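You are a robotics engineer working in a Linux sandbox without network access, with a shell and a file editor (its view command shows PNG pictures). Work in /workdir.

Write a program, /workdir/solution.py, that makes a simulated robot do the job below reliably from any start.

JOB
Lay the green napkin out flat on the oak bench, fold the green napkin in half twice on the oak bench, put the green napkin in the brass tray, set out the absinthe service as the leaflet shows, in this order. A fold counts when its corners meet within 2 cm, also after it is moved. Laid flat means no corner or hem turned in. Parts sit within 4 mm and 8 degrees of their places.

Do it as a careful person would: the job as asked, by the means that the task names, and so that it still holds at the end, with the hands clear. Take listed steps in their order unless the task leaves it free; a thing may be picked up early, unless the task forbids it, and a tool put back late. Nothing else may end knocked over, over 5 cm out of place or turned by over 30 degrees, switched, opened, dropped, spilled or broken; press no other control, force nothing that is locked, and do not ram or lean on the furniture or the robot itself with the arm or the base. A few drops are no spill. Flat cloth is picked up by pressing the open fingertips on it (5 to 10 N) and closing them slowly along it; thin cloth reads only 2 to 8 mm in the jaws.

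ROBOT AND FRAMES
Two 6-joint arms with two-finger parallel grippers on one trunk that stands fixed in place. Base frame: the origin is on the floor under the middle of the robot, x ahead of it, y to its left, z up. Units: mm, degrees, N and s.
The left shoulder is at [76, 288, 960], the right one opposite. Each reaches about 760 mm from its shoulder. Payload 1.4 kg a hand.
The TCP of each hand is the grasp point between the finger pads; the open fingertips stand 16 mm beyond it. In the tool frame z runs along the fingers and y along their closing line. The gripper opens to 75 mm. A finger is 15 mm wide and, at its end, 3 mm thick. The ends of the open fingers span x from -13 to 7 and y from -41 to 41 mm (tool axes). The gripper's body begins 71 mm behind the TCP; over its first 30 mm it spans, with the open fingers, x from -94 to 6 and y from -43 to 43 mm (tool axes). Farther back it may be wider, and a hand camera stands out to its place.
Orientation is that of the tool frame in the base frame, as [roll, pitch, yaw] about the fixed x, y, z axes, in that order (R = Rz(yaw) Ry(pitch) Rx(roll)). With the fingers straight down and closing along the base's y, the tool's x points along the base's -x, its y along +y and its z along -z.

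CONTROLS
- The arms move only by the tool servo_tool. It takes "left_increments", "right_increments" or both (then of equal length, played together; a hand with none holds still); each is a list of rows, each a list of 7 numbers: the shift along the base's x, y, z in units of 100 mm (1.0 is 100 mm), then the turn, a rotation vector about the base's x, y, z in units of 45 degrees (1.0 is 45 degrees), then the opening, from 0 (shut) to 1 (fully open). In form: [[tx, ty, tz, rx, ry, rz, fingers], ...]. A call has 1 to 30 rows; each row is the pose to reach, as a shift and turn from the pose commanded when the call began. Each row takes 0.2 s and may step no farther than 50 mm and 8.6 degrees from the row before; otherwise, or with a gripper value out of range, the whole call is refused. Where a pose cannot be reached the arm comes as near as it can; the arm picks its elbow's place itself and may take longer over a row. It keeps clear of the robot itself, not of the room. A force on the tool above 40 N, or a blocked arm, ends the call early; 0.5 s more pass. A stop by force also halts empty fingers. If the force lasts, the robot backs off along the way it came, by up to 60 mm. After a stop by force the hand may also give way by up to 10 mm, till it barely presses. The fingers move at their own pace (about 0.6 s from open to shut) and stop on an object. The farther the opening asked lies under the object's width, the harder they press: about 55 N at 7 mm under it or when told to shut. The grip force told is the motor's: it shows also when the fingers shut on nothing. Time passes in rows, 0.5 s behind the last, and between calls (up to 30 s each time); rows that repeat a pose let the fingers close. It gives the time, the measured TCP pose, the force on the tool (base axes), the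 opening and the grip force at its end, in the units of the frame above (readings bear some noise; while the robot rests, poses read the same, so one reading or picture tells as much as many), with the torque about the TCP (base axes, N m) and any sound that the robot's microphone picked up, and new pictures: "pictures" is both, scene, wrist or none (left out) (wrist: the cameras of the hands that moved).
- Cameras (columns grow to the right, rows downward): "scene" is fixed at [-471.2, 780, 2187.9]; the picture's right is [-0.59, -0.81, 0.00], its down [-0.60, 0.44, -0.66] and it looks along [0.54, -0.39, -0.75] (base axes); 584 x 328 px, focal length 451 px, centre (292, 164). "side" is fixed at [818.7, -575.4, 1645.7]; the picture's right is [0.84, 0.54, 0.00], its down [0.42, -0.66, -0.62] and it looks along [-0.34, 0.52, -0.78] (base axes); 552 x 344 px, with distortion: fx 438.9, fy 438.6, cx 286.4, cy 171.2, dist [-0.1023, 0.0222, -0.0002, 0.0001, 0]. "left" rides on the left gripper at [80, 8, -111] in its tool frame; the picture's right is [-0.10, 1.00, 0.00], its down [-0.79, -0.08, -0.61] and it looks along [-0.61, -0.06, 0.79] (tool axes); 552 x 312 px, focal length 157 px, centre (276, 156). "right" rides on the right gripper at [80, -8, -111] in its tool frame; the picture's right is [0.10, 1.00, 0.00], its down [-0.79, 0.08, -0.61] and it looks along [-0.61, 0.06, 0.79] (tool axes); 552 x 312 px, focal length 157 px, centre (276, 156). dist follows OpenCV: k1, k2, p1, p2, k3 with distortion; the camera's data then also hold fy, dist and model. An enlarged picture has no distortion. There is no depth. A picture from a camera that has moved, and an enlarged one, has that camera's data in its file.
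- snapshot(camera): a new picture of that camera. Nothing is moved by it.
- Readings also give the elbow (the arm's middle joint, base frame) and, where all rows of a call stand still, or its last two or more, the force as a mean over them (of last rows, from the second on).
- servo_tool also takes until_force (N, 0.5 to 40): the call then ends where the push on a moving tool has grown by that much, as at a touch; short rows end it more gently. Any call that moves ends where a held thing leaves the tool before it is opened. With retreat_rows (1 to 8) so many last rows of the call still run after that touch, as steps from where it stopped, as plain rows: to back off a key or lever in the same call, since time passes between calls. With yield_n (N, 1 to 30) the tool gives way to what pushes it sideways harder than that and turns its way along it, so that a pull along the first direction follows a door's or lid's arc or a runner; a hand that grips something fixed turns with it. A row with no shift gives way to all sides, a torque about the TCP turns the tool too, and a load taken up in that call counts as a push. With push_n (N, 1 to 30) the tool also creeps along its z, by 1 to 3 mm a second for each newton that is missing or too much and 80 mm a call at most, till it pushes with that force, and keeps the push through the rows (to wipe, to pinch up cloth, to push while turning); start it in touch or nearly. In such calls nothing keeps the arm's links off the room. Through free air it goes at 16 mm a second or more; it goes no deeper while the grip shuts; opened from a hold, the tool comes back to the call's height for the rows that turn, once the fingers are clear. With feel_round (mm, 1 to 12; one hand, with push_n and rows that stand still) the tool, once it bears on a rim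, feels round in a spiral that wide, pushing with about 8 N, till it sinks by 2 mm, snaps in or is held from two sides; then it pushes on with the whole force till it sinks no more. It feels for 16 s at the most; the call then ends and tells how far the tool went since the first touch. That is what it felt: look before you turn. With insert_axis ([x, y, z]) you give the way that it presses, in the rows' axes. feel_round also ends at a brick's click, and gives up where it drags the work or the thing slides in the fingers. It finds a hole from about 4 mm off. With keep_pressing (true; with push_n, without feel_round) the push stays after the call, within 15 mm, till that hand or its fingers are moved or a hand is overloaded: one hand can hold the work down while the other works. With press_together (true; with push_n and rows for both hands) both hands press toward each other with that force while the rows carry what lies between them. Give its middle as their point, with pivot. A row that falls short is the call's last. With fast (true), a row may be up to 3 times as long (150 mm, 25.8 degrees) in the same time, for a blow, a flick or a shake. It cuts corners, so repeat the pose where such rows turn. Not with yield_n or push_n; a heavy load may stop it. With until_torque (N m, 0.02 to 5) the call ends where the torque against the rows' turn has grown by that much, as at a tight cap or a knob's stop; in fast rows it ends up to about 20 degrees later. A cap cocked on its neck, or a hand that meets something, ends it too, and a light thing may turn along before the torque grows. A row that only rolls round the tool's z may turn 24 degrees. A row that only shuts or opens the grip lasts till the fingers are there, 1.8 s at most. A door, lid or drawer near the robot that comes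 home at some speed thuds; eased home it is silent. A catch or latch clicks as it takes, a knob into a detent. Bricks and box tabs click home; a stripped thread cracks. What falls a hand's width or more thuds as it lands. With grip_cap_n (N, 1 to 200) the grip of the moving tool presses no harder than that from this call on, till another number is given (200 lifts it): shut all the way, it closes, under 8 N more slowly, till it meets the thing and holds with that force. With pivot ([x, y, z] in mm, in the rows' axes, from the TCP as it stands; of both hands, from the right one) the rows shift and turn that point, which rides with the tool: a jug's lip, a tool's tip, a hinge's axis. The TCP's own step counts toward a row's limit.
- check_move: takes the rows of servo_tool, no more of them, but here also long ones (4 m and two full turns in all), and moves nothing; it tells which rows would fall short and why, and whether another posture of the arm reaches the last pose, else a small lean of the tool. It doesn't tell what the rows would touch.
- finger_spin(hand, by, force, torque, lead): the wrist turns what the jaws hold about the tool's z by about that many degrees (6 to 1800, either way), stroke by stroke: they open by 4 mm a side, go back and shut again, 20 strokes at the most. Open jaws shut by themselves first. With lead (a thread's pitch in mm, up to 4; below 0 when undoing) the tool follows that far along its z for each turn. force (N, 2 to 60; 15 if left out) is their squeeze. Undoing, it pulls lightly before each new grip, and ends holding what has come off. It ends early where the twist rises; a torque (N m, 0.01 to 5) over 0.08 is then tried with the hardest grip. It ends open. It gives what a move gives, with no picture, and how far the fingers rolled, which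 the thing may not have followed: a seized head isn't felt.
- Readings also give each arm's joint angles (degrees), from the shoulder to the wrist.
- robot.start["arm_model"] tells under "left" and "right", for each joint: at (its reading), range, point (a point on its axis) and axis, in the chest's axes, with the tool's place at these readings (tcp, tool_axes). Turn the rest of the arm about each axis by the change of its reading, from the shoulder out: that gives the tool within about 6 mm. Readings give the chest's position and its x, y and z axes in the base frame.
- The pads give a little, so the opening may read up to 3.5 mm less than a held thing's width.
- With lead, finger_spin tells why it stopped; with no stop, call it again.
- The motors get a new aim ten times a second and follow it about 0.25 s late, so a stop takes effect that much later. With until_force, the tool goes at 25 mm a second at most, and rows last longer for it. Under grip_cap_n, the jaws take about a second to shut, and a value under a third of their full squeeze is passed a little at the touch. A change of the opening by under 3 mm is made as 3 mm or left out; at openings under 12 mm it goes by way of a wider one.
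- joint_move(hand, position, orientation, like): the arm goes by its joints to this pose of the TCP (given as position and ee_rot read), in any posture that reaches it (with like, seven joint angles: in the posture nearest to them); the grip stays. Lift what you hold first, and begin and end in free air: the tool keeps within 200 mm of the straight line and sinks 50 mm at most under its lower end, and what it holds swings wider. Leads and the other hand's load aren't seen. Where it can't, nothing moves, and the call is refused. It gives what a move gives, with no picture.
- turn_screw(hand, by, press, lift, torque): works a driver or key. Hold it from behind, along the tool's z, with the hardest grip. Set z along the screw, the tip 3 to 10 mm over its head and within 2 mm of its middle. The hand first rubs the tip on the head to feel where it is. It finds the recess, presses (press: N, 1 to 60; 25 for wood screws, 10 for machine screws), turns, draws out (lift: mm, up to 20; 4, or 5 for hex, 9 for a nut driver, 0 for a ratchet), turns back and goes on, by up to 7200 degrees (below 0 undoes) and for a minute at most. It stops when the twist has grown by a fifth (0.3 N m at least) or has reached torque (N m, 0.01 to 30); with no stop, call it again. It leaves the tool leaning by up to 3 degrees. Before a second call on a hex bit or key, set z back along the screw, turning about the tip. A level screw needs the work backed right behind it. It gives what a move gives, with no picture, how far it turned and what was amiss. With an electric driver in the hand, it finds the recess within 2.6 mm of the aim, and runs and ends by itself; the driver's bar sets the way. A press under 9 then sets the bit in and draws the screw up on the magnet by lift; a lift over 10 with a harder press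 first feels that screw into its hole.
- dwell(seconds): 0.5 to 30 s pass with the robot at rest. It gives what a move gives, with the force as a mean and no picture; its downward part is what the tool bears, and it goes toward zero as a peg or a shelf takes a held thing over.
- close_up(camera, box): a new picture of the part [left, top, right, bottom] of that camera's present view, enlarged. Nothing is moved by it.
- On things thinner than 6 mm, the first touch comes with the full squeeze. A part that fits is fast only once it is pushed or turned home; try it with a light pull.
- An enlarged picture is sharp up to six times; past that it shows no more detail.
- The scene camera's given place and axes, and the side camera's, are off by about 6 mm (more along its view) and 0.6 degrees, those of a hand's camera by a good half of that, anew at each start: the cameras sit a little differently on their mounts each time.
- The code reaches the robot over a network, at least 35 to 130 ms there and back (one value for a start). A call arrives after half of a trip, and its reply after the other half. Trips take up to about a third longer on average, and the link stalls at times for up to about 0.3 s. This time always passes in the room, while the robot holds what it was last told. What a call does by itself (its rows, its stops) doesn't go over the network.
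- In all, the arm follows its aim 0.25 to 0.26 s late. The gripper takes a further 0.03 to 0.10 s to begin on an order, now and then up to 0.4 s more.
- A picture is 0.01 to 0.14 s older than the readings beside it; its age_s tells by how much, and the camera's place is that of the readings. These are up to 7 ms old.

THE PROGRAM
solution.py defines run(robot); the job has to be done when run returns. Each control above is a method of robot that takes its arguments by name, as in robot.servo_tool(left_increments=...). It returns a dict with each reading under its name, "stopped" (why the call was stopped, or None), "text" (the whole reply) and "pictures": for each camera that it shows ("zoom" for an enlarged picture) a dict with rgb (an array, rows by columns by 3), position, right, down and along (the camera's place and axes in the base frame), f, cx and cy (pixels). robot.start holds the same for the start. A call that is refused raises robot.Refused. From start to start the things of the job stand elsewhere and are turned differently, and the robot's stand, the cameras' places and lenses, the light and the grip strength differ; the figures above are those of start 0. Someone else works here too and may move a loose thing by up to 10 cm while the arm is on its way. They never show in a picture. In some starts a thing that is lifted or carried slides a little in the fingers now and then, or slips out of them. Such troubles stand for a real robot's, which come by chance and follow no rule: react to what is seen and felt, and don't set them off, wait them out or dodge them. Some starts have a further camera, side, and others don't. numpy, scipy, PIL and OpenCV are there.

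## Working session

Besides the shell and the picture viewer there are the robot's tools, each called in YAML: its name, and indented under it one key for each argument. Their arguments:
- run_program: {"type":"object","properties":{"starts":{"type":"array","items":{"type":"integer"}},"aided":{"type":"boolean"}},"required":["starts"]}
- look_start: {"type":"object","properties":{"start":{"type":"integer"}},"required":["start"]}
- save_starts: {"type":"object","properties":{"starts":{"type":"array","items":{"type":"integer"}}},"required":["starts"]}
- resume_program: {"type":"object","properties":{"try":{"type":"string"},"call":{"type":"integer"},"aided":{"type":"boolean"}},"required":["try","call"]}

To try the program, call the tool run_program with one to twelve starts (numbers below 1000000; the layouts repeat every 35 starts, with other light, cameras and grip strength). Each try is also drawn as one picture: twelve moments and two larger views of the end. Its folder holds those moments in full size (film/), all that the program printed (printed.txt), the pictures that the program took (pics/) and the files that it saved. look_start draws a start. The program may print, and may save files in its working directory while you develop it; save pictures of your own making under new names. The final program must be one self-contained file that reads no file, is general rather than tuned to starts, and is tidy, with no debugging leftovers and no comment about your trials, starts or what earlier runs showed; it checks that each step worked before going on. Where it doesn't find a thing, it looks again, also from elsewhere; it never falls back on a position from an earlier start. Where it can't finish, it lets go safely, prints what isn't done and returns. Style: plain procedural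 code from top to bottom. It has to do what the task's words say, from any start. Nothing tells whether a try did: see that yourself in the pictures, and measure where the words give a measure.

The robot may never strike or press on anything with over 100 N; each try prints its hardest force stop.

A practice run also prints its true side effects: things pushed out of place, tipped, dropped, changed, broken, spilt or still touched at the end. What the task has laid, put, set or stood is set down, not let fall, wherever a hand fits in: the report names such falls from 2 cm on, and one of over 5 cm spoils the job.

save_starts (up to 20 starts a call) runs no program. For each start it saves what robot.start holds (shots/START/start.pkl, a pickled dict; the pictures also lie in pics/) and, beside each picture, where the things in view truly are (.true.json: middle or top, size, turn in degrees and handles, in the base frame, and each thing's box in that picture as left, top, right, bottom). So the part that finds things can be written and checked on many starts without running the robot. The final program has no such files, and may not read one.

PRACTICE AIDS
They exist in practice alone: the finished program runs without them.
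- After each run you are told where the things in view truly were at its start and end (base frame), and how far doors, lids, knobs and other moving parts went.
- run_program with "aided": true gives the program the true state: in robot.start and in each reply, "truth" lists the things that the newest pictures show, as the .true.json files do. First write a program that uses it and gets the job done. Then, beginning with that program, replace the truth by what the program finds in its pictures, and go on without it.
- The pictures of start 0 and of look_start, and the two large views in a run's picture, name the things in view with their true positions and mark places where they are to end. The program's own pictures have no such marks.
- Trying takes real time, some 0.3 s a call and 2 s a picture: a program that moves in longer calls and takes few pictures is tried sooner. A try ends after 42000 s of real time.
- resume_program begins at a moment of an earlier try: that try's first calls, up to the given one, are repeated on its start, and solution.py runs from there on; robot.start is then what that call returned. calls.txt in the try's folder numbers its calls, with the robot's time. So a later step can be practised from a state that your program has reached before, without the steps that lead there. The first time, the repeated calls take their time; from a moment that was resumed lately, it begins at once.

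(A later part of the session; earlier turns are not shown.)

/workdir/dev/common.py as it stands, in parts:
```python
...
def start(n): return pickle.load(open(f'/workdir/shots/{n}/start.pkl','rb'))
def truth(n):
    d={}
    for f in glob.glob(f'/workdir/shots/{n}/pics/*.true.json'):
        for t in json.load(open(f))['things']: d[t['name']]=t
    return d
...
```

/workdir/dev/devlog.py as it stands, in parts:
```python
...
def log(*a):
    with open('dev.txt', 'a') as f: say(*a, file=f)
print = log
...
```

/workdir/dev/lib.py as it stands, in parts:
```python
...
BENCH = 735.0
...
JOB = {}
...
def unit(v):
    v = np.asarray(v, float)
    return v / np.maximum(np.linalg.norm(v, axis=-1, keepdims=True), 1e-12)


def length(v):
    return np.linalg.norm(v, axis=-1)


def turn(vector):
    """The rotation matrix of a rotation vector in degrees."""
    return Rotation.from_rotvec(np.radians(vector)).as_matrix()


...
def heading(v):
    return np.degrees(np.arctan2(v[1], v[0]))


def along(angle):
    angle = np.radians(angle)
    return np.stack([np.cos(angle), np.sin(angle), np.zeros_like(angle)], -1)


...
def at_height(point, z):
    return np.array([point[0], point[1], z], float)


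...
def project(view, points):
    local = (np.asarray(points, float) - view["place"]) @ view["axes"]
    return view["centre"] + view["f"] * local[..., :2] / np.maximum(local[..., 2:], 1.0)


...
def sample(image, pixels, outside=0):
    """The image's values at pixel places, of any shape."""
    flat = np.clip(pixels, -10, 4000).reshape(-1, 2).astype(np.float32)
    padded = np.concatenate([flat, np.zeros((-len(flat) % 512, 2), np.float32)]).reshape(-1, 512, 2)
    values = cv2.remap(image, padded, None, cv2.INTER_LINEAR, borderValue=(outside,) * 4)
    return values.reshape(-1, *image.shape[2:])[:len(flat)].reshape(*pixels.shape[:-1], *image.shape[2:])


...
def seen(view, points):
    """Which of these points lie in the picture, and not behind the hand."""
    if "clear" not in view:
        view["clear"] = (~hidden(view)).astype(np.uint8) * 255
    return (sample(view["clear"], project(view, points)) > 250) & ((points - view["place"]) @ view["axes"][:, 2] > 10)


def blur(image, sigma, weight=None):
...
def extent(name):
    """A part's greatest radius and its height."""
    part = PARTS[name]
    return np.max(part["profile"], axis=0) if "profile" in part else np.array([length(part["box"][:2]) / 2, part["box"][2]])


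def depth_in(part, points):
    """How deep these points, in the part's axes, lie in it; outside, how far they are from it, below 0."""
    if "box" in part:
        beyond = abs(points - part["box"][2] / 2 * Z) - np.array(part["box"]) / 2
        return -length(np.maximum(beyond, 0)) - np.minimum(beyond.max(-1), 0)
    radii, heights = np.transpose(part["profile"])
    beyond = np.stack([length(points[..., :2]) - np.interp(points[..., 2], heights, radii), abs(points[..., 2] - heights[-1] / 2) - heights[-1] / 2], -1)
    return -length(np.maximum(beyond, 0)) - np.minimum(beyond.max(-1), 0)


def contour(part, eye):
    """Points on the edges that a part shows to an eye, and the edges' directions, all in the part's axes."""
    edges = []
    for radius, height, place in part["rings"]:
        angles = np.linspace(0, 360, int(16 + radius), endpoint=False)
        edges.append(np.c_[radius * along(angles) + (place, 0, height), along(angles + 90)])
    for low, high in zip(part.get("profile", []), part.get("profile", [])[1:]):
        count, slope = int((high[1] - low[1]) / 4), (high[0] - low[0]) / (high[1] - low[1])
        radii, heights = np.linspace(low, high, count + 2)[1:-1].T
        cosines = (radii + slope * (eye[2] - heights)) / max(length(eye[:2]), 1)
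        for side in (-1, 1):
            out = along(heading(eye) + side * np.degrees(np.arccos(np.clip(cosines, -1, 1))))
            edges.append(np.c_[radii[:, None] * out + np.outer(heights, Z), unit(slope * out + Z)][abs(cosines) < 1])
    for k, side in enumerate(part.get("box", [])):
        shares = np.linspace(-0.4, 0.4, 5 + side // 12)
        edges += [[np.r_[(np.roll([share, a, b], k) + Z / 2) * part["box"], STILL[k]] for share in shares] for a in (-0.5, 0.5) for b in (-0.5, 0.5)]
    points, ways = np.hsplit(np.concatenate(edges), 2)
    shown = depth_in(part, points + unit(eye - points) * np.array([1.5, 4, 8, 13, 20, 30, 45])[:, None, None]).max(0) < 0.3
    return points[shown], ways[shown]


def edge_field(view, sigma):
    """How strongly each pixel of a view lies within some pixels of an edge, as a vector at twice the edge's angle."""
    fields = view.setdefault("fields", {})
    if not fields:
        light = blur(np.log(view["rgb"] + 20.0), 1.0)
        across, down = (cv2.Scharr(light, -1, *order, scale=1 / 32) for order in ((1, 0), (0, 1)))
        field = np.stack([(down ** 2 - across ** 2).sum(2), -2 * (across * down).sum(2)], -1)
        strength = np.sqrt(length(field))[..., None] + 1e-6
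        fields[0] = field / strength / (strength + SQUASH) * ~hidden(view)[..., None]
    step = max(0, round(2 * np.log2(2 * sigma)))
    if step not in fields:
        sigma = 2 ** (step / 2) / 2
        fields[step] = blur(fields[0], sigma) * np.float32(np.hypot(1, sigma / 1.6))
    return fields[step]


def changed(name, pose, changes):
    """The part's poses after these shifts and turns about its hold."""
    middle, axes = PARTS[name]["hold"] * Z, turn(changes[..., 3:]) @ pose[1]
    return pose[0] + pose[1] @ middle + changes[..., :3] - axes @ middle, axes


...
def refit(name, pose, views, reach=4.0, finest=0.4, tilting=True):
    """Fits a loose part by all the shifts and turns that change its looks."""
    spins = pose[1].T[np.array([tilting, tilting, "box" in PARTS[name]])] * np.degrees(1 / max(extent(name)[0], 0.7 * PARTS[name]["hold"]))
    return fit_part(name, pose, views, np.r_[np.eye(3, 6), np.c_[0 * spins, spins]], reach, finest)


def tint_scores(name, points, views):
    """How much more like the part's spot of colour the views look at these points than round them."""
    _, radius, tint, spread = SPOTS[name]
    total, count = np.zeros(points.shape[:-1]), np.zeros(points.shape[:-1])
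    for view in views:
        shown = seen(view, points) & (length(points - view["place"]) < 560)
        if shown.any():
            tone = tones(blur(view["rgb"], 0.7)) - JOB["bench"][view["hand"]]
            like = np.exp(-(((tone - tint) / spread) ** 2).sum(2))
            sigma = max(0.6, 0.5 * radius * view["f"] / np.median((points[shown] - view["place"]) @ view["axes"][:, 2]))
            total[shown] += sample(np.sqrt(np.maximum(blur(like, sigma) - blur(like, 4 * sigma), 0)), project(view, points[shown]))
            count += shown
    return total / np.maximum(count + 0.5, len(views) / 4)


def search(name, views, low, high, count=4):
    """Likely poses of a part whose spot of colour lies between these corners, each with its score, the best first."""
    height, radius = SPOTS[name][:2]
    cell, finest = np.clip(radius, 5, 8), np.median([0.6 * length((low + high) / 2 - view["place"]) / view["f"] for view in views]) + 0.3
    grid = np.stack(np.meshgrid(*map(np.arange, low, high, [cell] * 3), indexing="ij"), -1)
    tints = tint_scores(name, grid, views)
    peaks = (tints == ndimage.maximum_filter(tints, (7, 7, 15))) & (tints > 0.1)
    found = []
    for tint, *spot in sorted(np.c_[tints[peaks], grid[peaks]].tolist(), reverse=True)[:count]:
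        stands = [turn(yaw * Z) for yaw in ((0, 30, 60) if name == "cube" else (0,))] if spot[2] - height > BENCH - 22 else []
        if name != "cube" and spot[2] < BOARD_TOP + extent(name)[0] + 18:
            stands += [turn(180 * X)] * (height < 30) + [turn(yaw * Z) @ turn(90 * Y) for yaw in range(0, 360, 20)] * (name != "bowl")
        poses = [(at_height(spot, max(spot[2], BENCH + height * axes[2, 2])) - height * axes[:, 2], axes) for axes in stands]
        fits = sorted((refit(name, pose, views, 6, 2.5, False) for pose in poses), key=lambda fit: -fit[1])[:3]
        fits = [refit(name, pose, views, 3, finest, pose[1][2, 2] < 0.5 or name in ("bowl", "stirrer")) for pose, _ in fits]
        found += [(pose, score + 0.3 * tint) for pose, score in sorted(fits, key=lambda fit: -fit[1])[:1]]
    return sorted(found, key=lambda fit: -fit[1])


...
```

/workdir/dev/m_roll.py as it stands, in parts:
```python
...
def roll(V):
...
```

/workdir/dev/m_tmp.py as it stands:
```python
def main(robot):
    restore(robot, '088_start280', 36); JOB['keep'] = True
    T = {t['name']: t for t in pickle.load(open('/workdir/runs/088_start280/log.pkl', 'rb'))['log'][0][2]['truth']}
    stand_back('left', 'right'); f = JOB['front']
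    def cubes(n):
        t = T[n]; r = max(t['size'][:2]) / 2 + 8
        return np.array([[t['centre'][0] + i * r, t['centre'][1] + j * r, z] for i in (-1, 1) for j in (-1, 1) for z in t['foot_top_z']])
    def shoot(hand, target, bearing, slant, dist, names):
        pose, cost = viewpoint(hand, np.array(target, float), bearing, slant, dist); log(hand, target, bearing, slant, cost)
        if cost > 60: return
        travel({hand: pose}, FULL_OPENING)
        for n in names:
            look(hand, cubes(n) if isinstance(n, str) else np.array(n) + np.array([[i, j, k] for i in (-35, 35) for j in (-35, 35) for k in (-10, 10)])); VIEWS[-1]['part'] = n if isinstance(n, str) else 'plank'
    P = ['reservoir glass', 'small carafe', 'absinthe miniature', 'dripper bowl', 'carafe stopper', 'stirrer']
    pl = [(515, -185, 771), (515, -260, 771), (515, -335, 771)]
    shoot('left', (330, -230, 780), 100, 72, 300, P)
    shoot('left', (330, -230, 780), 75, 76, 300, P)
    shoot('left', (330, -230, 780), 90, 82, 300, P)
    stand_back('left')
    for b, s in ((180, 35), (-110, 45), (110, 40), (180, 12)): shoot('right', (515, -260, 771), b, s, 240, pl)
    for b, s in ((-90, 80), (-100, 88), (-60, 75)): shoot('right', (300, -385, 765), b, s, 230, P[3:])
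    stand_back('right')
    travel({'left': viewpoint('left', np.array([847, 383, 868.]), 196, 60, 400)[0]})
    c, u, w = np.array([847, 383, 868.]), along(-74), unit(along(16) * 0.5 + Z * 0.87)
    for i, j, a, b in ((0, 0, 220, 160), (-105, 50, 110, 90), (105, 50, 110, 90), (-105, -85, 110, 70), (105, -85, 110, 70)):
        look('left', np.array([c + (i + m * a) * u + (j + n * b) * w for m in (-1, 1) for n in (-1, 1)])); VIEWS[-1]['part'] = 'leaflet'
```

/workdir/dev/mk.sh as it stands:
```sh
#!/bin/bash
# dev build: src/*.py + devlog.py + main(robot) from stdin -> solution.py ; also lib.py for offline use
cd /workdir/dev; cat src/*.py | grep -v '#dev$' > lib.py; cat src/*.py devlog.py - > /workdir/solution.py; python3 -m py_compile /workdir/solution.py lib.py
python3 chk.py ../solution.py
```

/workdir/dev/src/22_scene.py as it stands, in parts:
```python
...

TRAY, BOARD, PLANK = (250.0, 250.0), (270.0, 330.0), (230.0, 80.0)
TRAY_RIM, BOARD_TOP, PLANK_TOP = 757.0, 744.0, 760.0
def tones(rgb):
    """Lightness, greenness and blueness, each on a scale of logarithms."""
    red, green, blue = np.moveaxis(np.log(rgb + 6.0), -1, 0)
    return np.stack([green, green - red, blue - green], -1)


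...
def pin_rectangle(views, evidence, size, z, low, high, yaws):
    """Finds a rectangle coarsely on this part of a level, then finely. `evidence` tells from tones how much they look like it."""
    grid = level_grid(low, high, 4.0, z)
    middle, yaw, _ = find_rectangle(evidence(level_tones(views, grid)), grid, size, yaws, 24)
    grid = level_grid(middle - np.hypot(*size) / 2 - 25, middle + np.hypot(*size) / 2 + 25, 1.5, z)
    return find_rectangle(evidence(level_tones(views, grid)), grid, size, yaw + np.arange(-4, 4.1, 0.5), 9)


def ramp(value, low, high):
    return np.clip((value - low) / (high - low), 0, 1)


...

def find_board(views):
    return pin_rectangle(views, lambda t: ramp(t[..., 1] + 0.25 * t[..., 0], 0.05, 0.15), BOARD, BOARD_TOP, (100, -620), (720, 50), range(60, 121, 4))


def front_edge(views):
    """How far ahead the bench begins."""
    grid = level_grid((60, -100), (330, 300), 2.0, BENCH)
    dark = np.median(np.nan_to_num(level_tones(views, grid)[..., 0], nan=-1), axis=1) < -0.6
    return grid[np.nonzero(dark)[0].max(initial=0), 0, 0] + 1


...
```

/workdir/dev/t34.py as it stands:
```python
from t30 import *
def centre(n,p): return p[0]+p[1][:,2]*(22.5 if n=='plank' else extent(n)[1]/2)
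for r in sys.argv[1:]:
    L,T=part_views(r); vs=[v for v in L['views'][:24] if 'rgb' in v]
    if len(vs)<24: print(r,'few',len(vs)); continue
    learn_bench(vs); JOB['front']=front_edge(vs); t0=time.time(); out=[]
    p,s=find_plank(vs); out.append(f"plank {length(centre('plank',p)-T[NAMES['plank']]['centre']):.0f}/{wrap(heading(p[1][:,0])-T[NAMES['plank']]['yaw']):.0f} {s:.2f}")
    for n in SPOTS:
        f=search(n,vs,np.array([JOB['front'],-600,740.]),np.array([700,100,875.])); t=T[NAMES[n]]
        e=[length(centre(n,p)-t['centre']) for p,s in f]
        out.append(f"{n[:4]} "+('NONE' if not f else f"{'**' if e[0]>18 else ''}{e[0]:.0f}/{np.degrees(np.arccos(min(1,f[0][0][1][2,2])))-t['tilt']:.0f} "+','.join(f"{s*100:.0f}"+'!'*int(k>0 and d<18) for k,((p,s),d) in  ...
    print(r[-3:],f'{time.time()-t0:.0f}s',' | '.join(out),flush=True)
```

View /workdir/view/z.png

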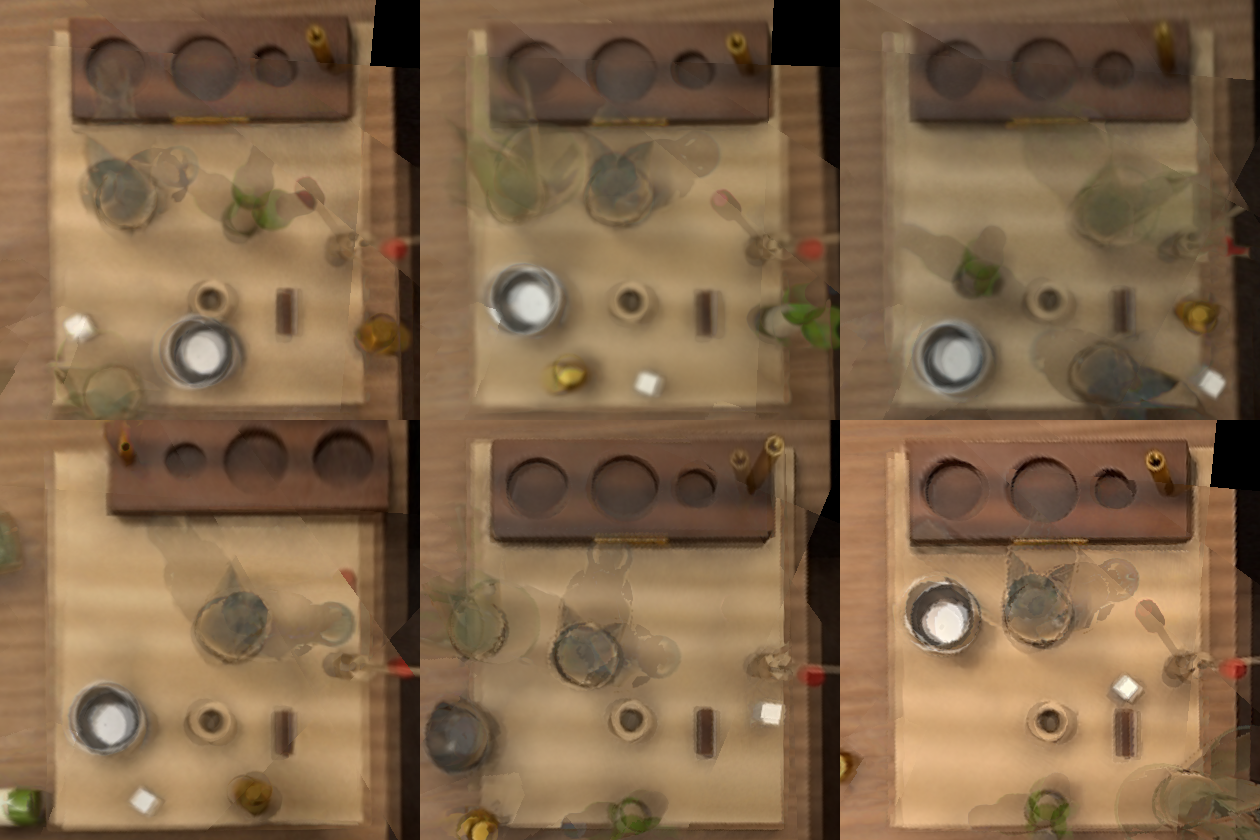

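```bash
cd /workdir/dev; cat > src/40_see_parts.py <<'E'


# ---------------------------------------------------------------- seeing the parts

# A part's pose is the middle of its foot and its axes. A round part has a profile of radii and heights, a square one a box.
# Rings are round edges, each a radius and a middle. The fingers take a part at the height `hold`.
PARTS = {
    "board": dict(hold=9, box=(270, 330, 9), rings=[(17, 0, -75, 23), (10, 0, -75, 23), (10.5, 113, -30, 36)]),
    "ring": dict(profile=[(17, 0), (17, 14)]),
    "block": dict(box=(14, 42, 7)),
    "holder": dict(profile=[(10.5, 0), (10.5, 27)]),
    "plank": dict(hold=16, box=(230, 80, 16), rings=[(25.3, -78, 0, 16), (27.3, -6, 0, 16), (16.3, 52, 0, 16), (7, 98, 0, 45), (5, 98, 0, 45)]),
    "socket": dict(hold=29, profile=[(7, 0), (7, 29)], rings=[(7, 0, 0, 29), (5, 0, 0, 29), (7, 0, 0, 0)]),
    "glass": dict(hold=72, profile=[(23.5, 0), (24.3, 10), (28.5, 90)], rings=[(28.5, 0, 0, 90), (26, 0, 0, 90), (23.8, 0, 0, 0.5)]),
    "carafe": dict(hold=103, profile=[(25, 0), (26, 2), (26, 58), (24, 70), (19.5, 80), (13, 92), (12.8, 112)],
                   rings=[(12.8, 0, 0, 112), (10, 0, 0, 112), (26, 0, 0, 2)]),
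    "miniature": dict(hold=74, profile=[(13.8, 0), (15, 2), (15, 52), (8.5, 64), (8.5, 80)],
                      rings=[(8.5, 0, 0, 80), (8.5, 0, 0, 64), (15.2, 0, 0, 44), (15.2, 0, 0, 16), (13.8, 0, 0, 0)]),
    "bowl": dict(hold=19, profile=[(18, 0), (27.5, 7.6), (27.8, 24)], rings=[(27.8, 0, 0, 24), (25.5, 0, 0, 24), (27.5, 0, 0, 7.6)]),
    "cube": dict(hold=13, box=(16, 16, 16), rings=[]),
    "stopper": dict(hold=22, profile=[(7.5, 0), (9.2, 2), (9.2, 12), (14, 12.1), (14, 27), (10, 31)],
                    rings=[(10, 0, 0, 31), (14, 0, 0, 27), (14, 0, 0, 12.1), (7.5, 0, 0, 0)]),
    "stirrer": dict(hold=110, profile=[(2, 0), (2.7, 2), (2.7, 101), (5, 101.1), (6.5, 103), (6.5, 116), (4, 119)],
                    rings=[(4, 0, 0, 119), (6.5, 0, 0, 116), (6.5, 0, 0, 103), (2, 0, 0, 0)]),
}
FIXTURES = {"ring": ("board", (0, -75, 9)), "block": ("board", (64, -85, 9)), "holder": ("board", (113, -30, 9)), "socket": ("plank", (98, 0, 16))}

# The spot of colour by which a part is found: its height, its radius, its tones and their spread.
SPOTS = {
    "glass": (50, 22, (-0.1, 0.15, -0.09), (0.9, 0.09, 0.11)),
    "carafe": (45, 20, (-0.25, 0.18, 0.16), (0.8, 0.1, 0.09)),
    "miniature": (54, 11, (-0.5, 0.36, -0.5), (1.2, 0.24, 0.35)),
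    "bowl": (17, 24, (0, 0.21, 0.26), (1.2, 0.09, 0.11)),
    "cube": (15, 7, (0.5, 0.23, 0.28), (0.6, 0.11, 0.13)),
    "stopper": (23, 12, (-0.1, -0.05, -0.7), (1.4, 0.2, 0.35)),
    "stirrer": (111, 6, (-1.1, -1.1, 0.05), (1.4, 0.6, 0.4)),
}


def extent(name):
    """A part's greatest radius and its height."""
    part = PARTS[name]
    return np.max(part["profile"], axis=0) if "profile" in part else np.array([length(part["box"][:2]) / 2, part["box"][2]])


def tilt_of(pose):
    return np.degrees(np.arccos(np.clip(pose[1][2, 2], -1, 1)))


def depth_in(part, points):
    """How deep these points, in the part's axes, lie in it; outside, how far they are from it, below 0."""
    if "box" in part:
        beyond = abs(points - part["box"][2] / 2 * Z) - np.array(part["box"]) / 2
    else:
        radii, heights = np.transpose(part["profile"])
        beyond = np.stack([length(points[..., :2]) - np.interp(points[..., 2], heights, radii), abs(points[..., 2] - heights[-1] / 2) - heights[-1] / 2], -1)
    return -length(np.maximum(beyond, 0)) - np.minimum(beyond.max(-1), 0)


def skin(name, pose):
    """Points all over a part."""
    part = PARTS[name]
    if "box" in part:
        points = np.stack(np.meshgrid(*[np.linspace(-side / 2, side / 2, 2 + side // 15) for side in part["box"]]), -1) + part["box"][2] / 2 * Z
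    else:
        radii, heights = np.transpose(part["profile"])
        levels = np.r_[heights, np.arange(0, heights[-1], 12)][:, None, None]
        points = np.interp(levels, heights, radii) * along(np.arange(0, 360, 20)) + levels * Z
    return pose[0] + points.reshape(-1, 3) @ pose[1].T


def contour(part, eye):
    """Points on the edges that a part shows to an eye, and the edges' directions, all in the part's axes."""
    edges = []
    for radius, *middle in part["rings"]:
        angles = np.linspace(0, 360, int(16 + radius), endpoint=False)
        edges.append(np.hstack([radius * along(angles) + middle, along(angles + 90)]))
    if "profile" in part:
        radii, heights = np.transpose(part["profile"])
        levels = np.arange(3.2, heights[-1], 4)[:, None]
        radius = np.interp(levels, heights, radii)
        slope = (np.interp(levels + 0.01, heights, radii) - radius) / 0.01
        cosines = (radius + slope * (eye[2] - levels))[:, 0] / max(length(eye[:2]), 1)
        for side in (-1, 1):
            out = along(heading(eye) + side * np.degrees(np.arccos(np.clip(cosines, -1, 1))))
            edges.append(np.hstack([radius * out + levels * Z, unit(slope * out + Z)])[abs(cosines) < 1])
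    for k, side in enumerate(part.get("box", [])):
        shares = np.stack(np.meshgrid(np.linspace(-0.4, 0.4, 5 + side // 12), (-0.5, 0.5), (-0.5, 0.5)), -1).reshape(-1, 3)
        edges.append(np.hstack([(np.roll(shares, k, 1) + Z / 2) * part["box"], 0 * shares + STILL[k]]))
    points, ways = np.hsplit(np.concatenate(edges), 2)
    shown = depth_in(part, points + unit(eye - points) * np.array([1.5, 4, 8, 13, 20, 30, 45])[:, None, None]).max(0) < 0.3
    return points[shown], ways[shown]


def edge_field(view, sigma):
    """How strongly each pixel of a view lies within some pixels of an edge, as a vector at twice the edge's angle."""
    fields = view.setdefault("fields", {})
    if not fields:
        light = blur(np.log(view["rgb"] + 20.0), 1.0)
        across, down = (cv2.Scharr(light, -1, *order, scale=1 / 32) for order in ((1, 0), (0, 1)))
        field = np.stack([(down ** 2 - across ** 2).sum(2), -2 * (across * down).sum(2)], -1)
        strength = np.sqrt(length(field))[..., None] + 1e-6
        fields[0] = field / strength / (strength + 0.06)
    step = int(np.clip(round(2 * np.log2(2 * sigma)), 0, 11))
    if step not in fields:
        sigma = 2 ** (step / 2) / 2
        fields[step] = blur(fields[0], sigma) * np.float32(np.hypot(1, sigma / 1.6))
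    return fields[step]


def changed(name, pose, changes):
    """The part's poses after these shifts and turns about its hold."""
    hold, axes = PARTS[name]["hold"] * Z, turn(changes[..., 3:]) @ pose[1]
    return pose[0] + pose[1] @ hold + changes[..., :3] - axes @ hold, axes


def edge_scorer(name, pose, views, within):
    """A function that tells for poses near this one how well the views show the part's edges there, within so many mm."""
    probes = []
    for view in views:
        points, ways = contour(PARTS[name], (view["place"] - pose[0]) @ pose[1])
        places = pose[0] + points @ pose[1].T
        shown = seen(view, places)
        if shown.any():
            across, down = unit(project(view, places + 0.1 * ways @ pose[1].T) - project(view, places))[shown].T
            field = edge_field(view, within * view["f"] / ((places[shown].mean(0) - view["place"]) @ view["axes"][:, 2]))
            probes.append((view, field, points[shown], np.c_[across ** 2 - down ** 2, 2 * across * down]))

    def scores(feet, axes):
        found = [(sample(field, project(view, feet[:, None] + points @ axes.transpose(0, 2, 1))) * wanted).sum(2) for view, field, points, wanted in probes]
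        return np.tanh(np.hstack(found + [np.zeros((len(feet), 6))])).mean(1)

    return scores


def fit_part(name, pose, views, shifts, spins, reach=4.0, finest=0.4):
    """The pose at which the views show the part best, and its score, after shifts along some axes and turns about others."""
    shifts, spins = np.reshape(shifts, (-1, 3)), np.reshape(spins, (-1, 3)) * np.degrees(1 / max(extent(name)[0], 0.7 * PARTS[name]["hold"]))
    freedoms = np.block([[shifts, 0 * shifts], [0 * spins, spins]])
    steps = np.stack(np.meshgrid(*[[0, -1, 1]] * len(freedoms), indexing="ij"), -1).reshape(-1, len(freedoms))
    steps = steps[abs(steps).sum(1) <= 3] @ freedoms
    leaps = np.concatenate([np.outer(np.linspace(-2.5 * reach, 2.5 * reach, 20), freedom) for freedom in freedoms])
    for size in reach * 0.5 ** np.arange(np.log2(reach / finest * 4)):
        scorer = edge_scorer(name, pose, views, max(size / 2, finest))
        for _ in range(5):
            feet, axes = changed(name, pose, np.r_[size * steps, leaps])
            scores = scorer(feet, axes)
            pose = feet[scores.argmax()], axes[scores.argmax()]
            if scores.argmax() == 0:
                break
    return pose, scores.max()


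def refit(name, pose, views, reach=4.0, finest=0.4, tilting=True):
    """Fits a loose part by all the shifts and turns that change its looks."""
    ray = unit(sum(unit(view["place"] - pose[0] - PARTS[name]["hold"] * pose[1][:, 2]) for view in views))
    across = unit(np.cross(ray, X))
    return fit_part(name, pose, views, [1.5 * ray, across, np.cross(ray, across)], pose[1].T[np.array([tilting, tilting, "box" in PARTS[name]])], reach, finest)


def tint_scores(name, points, views):
    """How much more like the part's spot of colour the views look at these points than round them."""
    _, radius, tint, spread = SPOTS[name]
    total, count = np.zeros(points.shape[:-1]), np.zeros(points.shape[:-1])
    for view in views:
        shown = seen(view, points) & (length(points - view["place"]) < 560)
        if shown.any():
            tone = tones(blur(view["rgb"], 0.7)) - JOB["bench"][view["hand"]]
            like = np.exp(-(((tone - tint) / spread) ** 2).sum(2))
            sigma = max(0.6, 0.5 * radius * view["f"] / np.median((points[shown] - view["place"]) @ view["axes"][:, 2]))
            near, wide = (ndimage.uniform_filter(like, 1 + 2 * round(reach * sigma)) for reach in (1.5, 6))
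            total[shown] += sample(np.sqrt(np.maximum(near - wide, 0)), project(view, points[shown]))
            count += shown
    return total / np.maximum(count + 0.5, len(views) / 4)


def search(name, views, low, high, count=3):
    """Likely poses of a part whose spot of colour lies between these corners, each with its score, the best first."""
    height, radius = SPOTS[name][:2]
    grid = np.stack(np.meshgrid(*map(np.arange, low, high, np.clip(radius, 6, 9) * np.array([1, 1, 1.5])), indexing="ij"), -1)
    tints = tint_scores(name, grid, views)
    peaks = (tints == ndimage.maximum_filter(tints, (7, 7, 11))) & (tints > 0.55 * tints.max())
    shifts = np.stack(np.meshgrid(*[np.arange(-12, 13, 4)] * 2, np.arange(-15, 16, 5), 0, 0, 0), -1).reshape(-1, 6)
    found = []
    for tint, *spot in sorted(np.c_[tints[peaks], grid[peaks]].tolist(), reverse=True)[:count]:
        near = sorted((view for view in views if seen(view, np.array([spot]))[0]), key=lambda view: length(spot - view["place"]))[:6]
        finest = 0.3 + 0.5 * length(spot - near[0]["place"]) / near[0]["f"]
        stands = [turn(yaw * Z) for yaw in ((0, 30, 60) if name == "cube" else (0,))] if spot[2] - height > BENCH - 25 else []
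        if name != "cube" and spot[2] < BOARD_TOP + extent(name)[0] + 18:
            stands += [turn(180 * X)] * (height < 30) + [turn(yaw * Z) @ turn(90 * Y) for yaw in range(0, 360, 15)] * (name != "bowl")
        starts = []
        for axes in stands:
            pose = at_height(spot, max(spot[2], BENCH + height * axes[2, 2])) - height * axes[:, 2], axes
            scores = edge_scorer(name, pose, near, 2.5)(*changed(name, pose, shifts))
            starts.append((scores.max() + (abs(axes[2, 2]) > 0.5), changed(name, pose, shifts[scores.argmax()])))
        fits = [refit(name, pose, near, 3, finest, finest < 0.8 or 45 < tilt_of(pose) < 135) for _, pose in sorted(starts, key=lambda start: -start[0])[:4]]
        found += sorted(((pose, score + 0.3 * tint - 0.04 * ramp(tilt_of(pose), 0, 60)) for pose, score in fits), key=lambda fit: -fit[1])[:1]
    return sorted(found, key=lambda fit: -fit[1])


def fit_slab(name, middle, yaws, views):
    """The best pose of the board or the plank about this middle of its top, with one of these headings."""
    return max((refit(name, (middle - extent(name)[1] * Z, turn(yaw * Z)), views, 4, 1.2, False) for yaw in yaws), key=lambda fit: fit[1])


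def find_board(views):
    middle, yaw, _ = pin_rectangle(views, lambda t: ramp(t[..., 1] + 0.25 * t[..., 0], 0.05, 0.15), PARTS["board"]["box"][:2], BOARD_TOP,
                                   (100, -620), (720, 50), range(-120, -59, 4))
    return fit_slab("board", middle, [yaw], views)


def find_plank(views):
    middle, yaw, _ = pin_rectangle(views, lambda t: ramp(t[..., 2] - t[..., 1], 0.03, 0.11) * (t[..., 0] > -1.6), PARTS["plank"]["box"][:2], PLANK_TOP,
                                   (JOB["front"], -620), (760, 50), range(0, 180, 4))
    return fit_slab("plank", middle, [yaw, yaw + 180], views)
E
python - <<'E'
s=open('src/22_scene.py').read()
i,j=s.index('def find_board'),s.index('def front_edge')
s=(s[:i]+s[j:]).replace('TRAY, BOARD, PLANK = (250.0, 250.0), (270.0, 330.0), (230.0, 80.0)','TRAY = (250.0, 250.0)')
open('src/22_scene.py','w').write(s)
s=open('t34.py').read()
s=s.replace("t0=time.time(); out=[]","t0=time.time(); vs=[v for v in vs if v['hand']=='right']; b,s=find_board(vs); out=[f'b {s:.2f}']").replace("np.array([JOB['front'],-600,740.]),np.array([700,100,875.])","np.array([JOB['front'],b[0][1]-185,740.]),np.array([700,b[0][1]+330,875.])")
open('t34.py','w').write(s)
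E
grep -n "BOARD\b\|PLANK\b" src/*.py; ./mk.sh < m_tmp.py; export OMP_NUM_THREADS=1 OPENBLAS_NUM_THREADS=1; (python t34.py 084_start{140,141,142,149,153,154} > /tmp/a.txt 2>&1 & python t34.py 084_start{155,159,163,165,167,169} > /tmp/b.txt 2>&1; wait); cat /tmp/a.txt /tmp/b.txt
python - <<'E'
from common import *
for n in range(35):
    T=truth(n); b=T['absinthe board']['centre']
    o=[f"{k[-7:]} {t['centre']} y{t['yaw']:.0f} t{t['tilt']}" for k,t in T.items() if k in('reservoir glass','small carafe','absinthe miniature','dripper bowl','absinthe sugar cube','carafe stopper','stirrer') and (t['tilt']>4 or t['foot_top_z'][0]<742)]
    if o: print(n,b[:2],*o)
E
```

```text
UNDEFINED h in top 1944
UNDEFINED lift in unpinch 1952
140 7s b 0.41 | plank 8/1 0.48 | glas 4/0 51 | cara 6/0 50,35,30 | mini 6/0 63,29 | bowl 4/0 81,42 | cube 3/0 57,30 | stop 7/0 63,40 | stir 6/-2 50
141 7s b 0.44 | plank 6/0 0.48 | glas 6/0 55 | cara 6/0 48,39,14 | mini 6/0 68,29 | bowl 6/0 83,42,25 | cube 5/0 50,33,27 | stop 6/0 69,40 | stir 7/-2 55
142 6s b 0.42 | plank 4/0 0.45 | glas 4/0 52 | cara 3/0 50,20,15 | mini 3/0 67,30 | bowl 3/0 79,41,27 | cube 5/0 56,32 | stop 3/0 65,36 | stir 3/0 50
149 6s b 0.40 | plank 13/1 0.48 | glas 9/0 63 | cara 10/0 49,31,15 | mini 13/0 61,32 | bowl 14/-24 52,29,25 | cube 9/0 57,30 | stop 12/0 78,43 | stir 14/-2 49
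153 5s b 0.46 | plank 4/1 0.50 | glas 5/0 51 | cara 3/0 56,33 | mini 2/0 59,18 | bowl 3/0 82,38,25 | cube 9/0 43,35,32 | stop 4/0 59,33 | stir 4/-2 51,42!
154 6s b 0.40 | plank 6/1 0.45 | glas 5/0 56 | cara 6/0 56,37,14 | mini 8/0 65,27 | bowl 4/0 83,48,26 | cube 5/0 56,33 | stop 7/0 60 | stir 7/-2 54
155 10s b 0.48 | plank 7/-0 0.51 | glas 8/0 42,38,30 | cara 6/0 61,42,42 | mini 7/3 50,40 | bowl 6/0 79,44,24 | cube 5/0 56,43,28 | stop 5/0 70,33 | stir **73/-2 50,24,19
159 6s b 0.40 | plank 8/-1 0.45 | glas 9/0 62,31 | cara 9/0 53,21,19 | mini 9/0 62,29 | bowl 7/0 79,27,21 | cube 9/0 54,28,24 | stop 7/0 63 | stir 8/0 53
163 7s b 0.41 | plank 7/-1 0.49 | glas 6/0 54 | cara 5/0 58,38,33 | mini 4/0 69,29,23 | bowl 5/0 83,47,29 | cube 5/0 55,31 | stop 5/0 71,19 | stir 6/-2 56
165 7s b 0.40 | plank 14/-2 0.50 | glas 12/0 55 | cara 13/0 59,37,33 | mini 13/0 65,26 | bowl 10/-27 64,45,29 | cube 16/0 61,37 | stop 11/0 70,35,25 | stir 15/0 52
167 6s b 0.43 | plank 7/0 0.50 | glas 5/0 62 | cara 6/0 55,31,19 | mini 4/0 70,28 | bowl 6/0 77,44,31 | cube 5/0 52,31,30 | stop 12/-180 54,37 | stir 5/-2 53
169 6s b 0.45 | plank 26/-2 0.44 | glas **21/0 49 | cara **24/0 48,35,21 | mini **24/0 63,25 | bowl **19/0 83,37 | cube 17/-27 55,30 | stop **26/0 70 | stir **26/-2 50
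3 [384.0, -263.0] ar cube [294.0, -106.0, 743.0] y13 t90
4 [412.0, -311.0] r glass [422.0, -111.0, 761.0] y-13 t87
5 [387.0, -264.0] ar cube [285.0, -418.0, 743.0] y113 t90
9 [388.0, -211.0] er bowl [314.0, -70.0, 754.0] y-103 t24
10 [385.0, -267.0] r glass [394.0, -59.0, 761.0] y-4 t87
11 [381.0, -263.0] r glass [387.0, -63.0, 761.0] y2 t87
12 [384.0, -260.0] er bowl [288.0, -116.0, 754.0] y-153 t27
15 [345.0, -365.0] r glass [411.0, -159.0, 761.0] y-166 t87 niature [199.0, -177.0, 750.0] y-179 t90
17 [395.0, -265.0] r glass [385.0, -56.0, 762.0] y-131 t86
18 [392.0, -255.0] ar cube [207.0, -231.0, 743.0] y-82 t90
21 [395.0, -265.0] r glass [412.0, -61.0, 761.0] y-178 t87
25 [451.0, -313.0] er bowl [364.0, -171.0, 754.0] y72 t27
27 [400.0, -256.0] stopper [285.0, -72.0, 750.0] y121 t180
29 [445.0, -315.0] ar cube [388.0, -168.0, 747.0] y-50 t27
31 [395.0, -265.0] stopper [315.0, -410.0, 750.0] y94 t0
34 [395.0, -265.0] ar cube [220.0, -176.0, 743.0] y175 t0 stopper [316.0, -118.0, 750.0] y-113 t0
```

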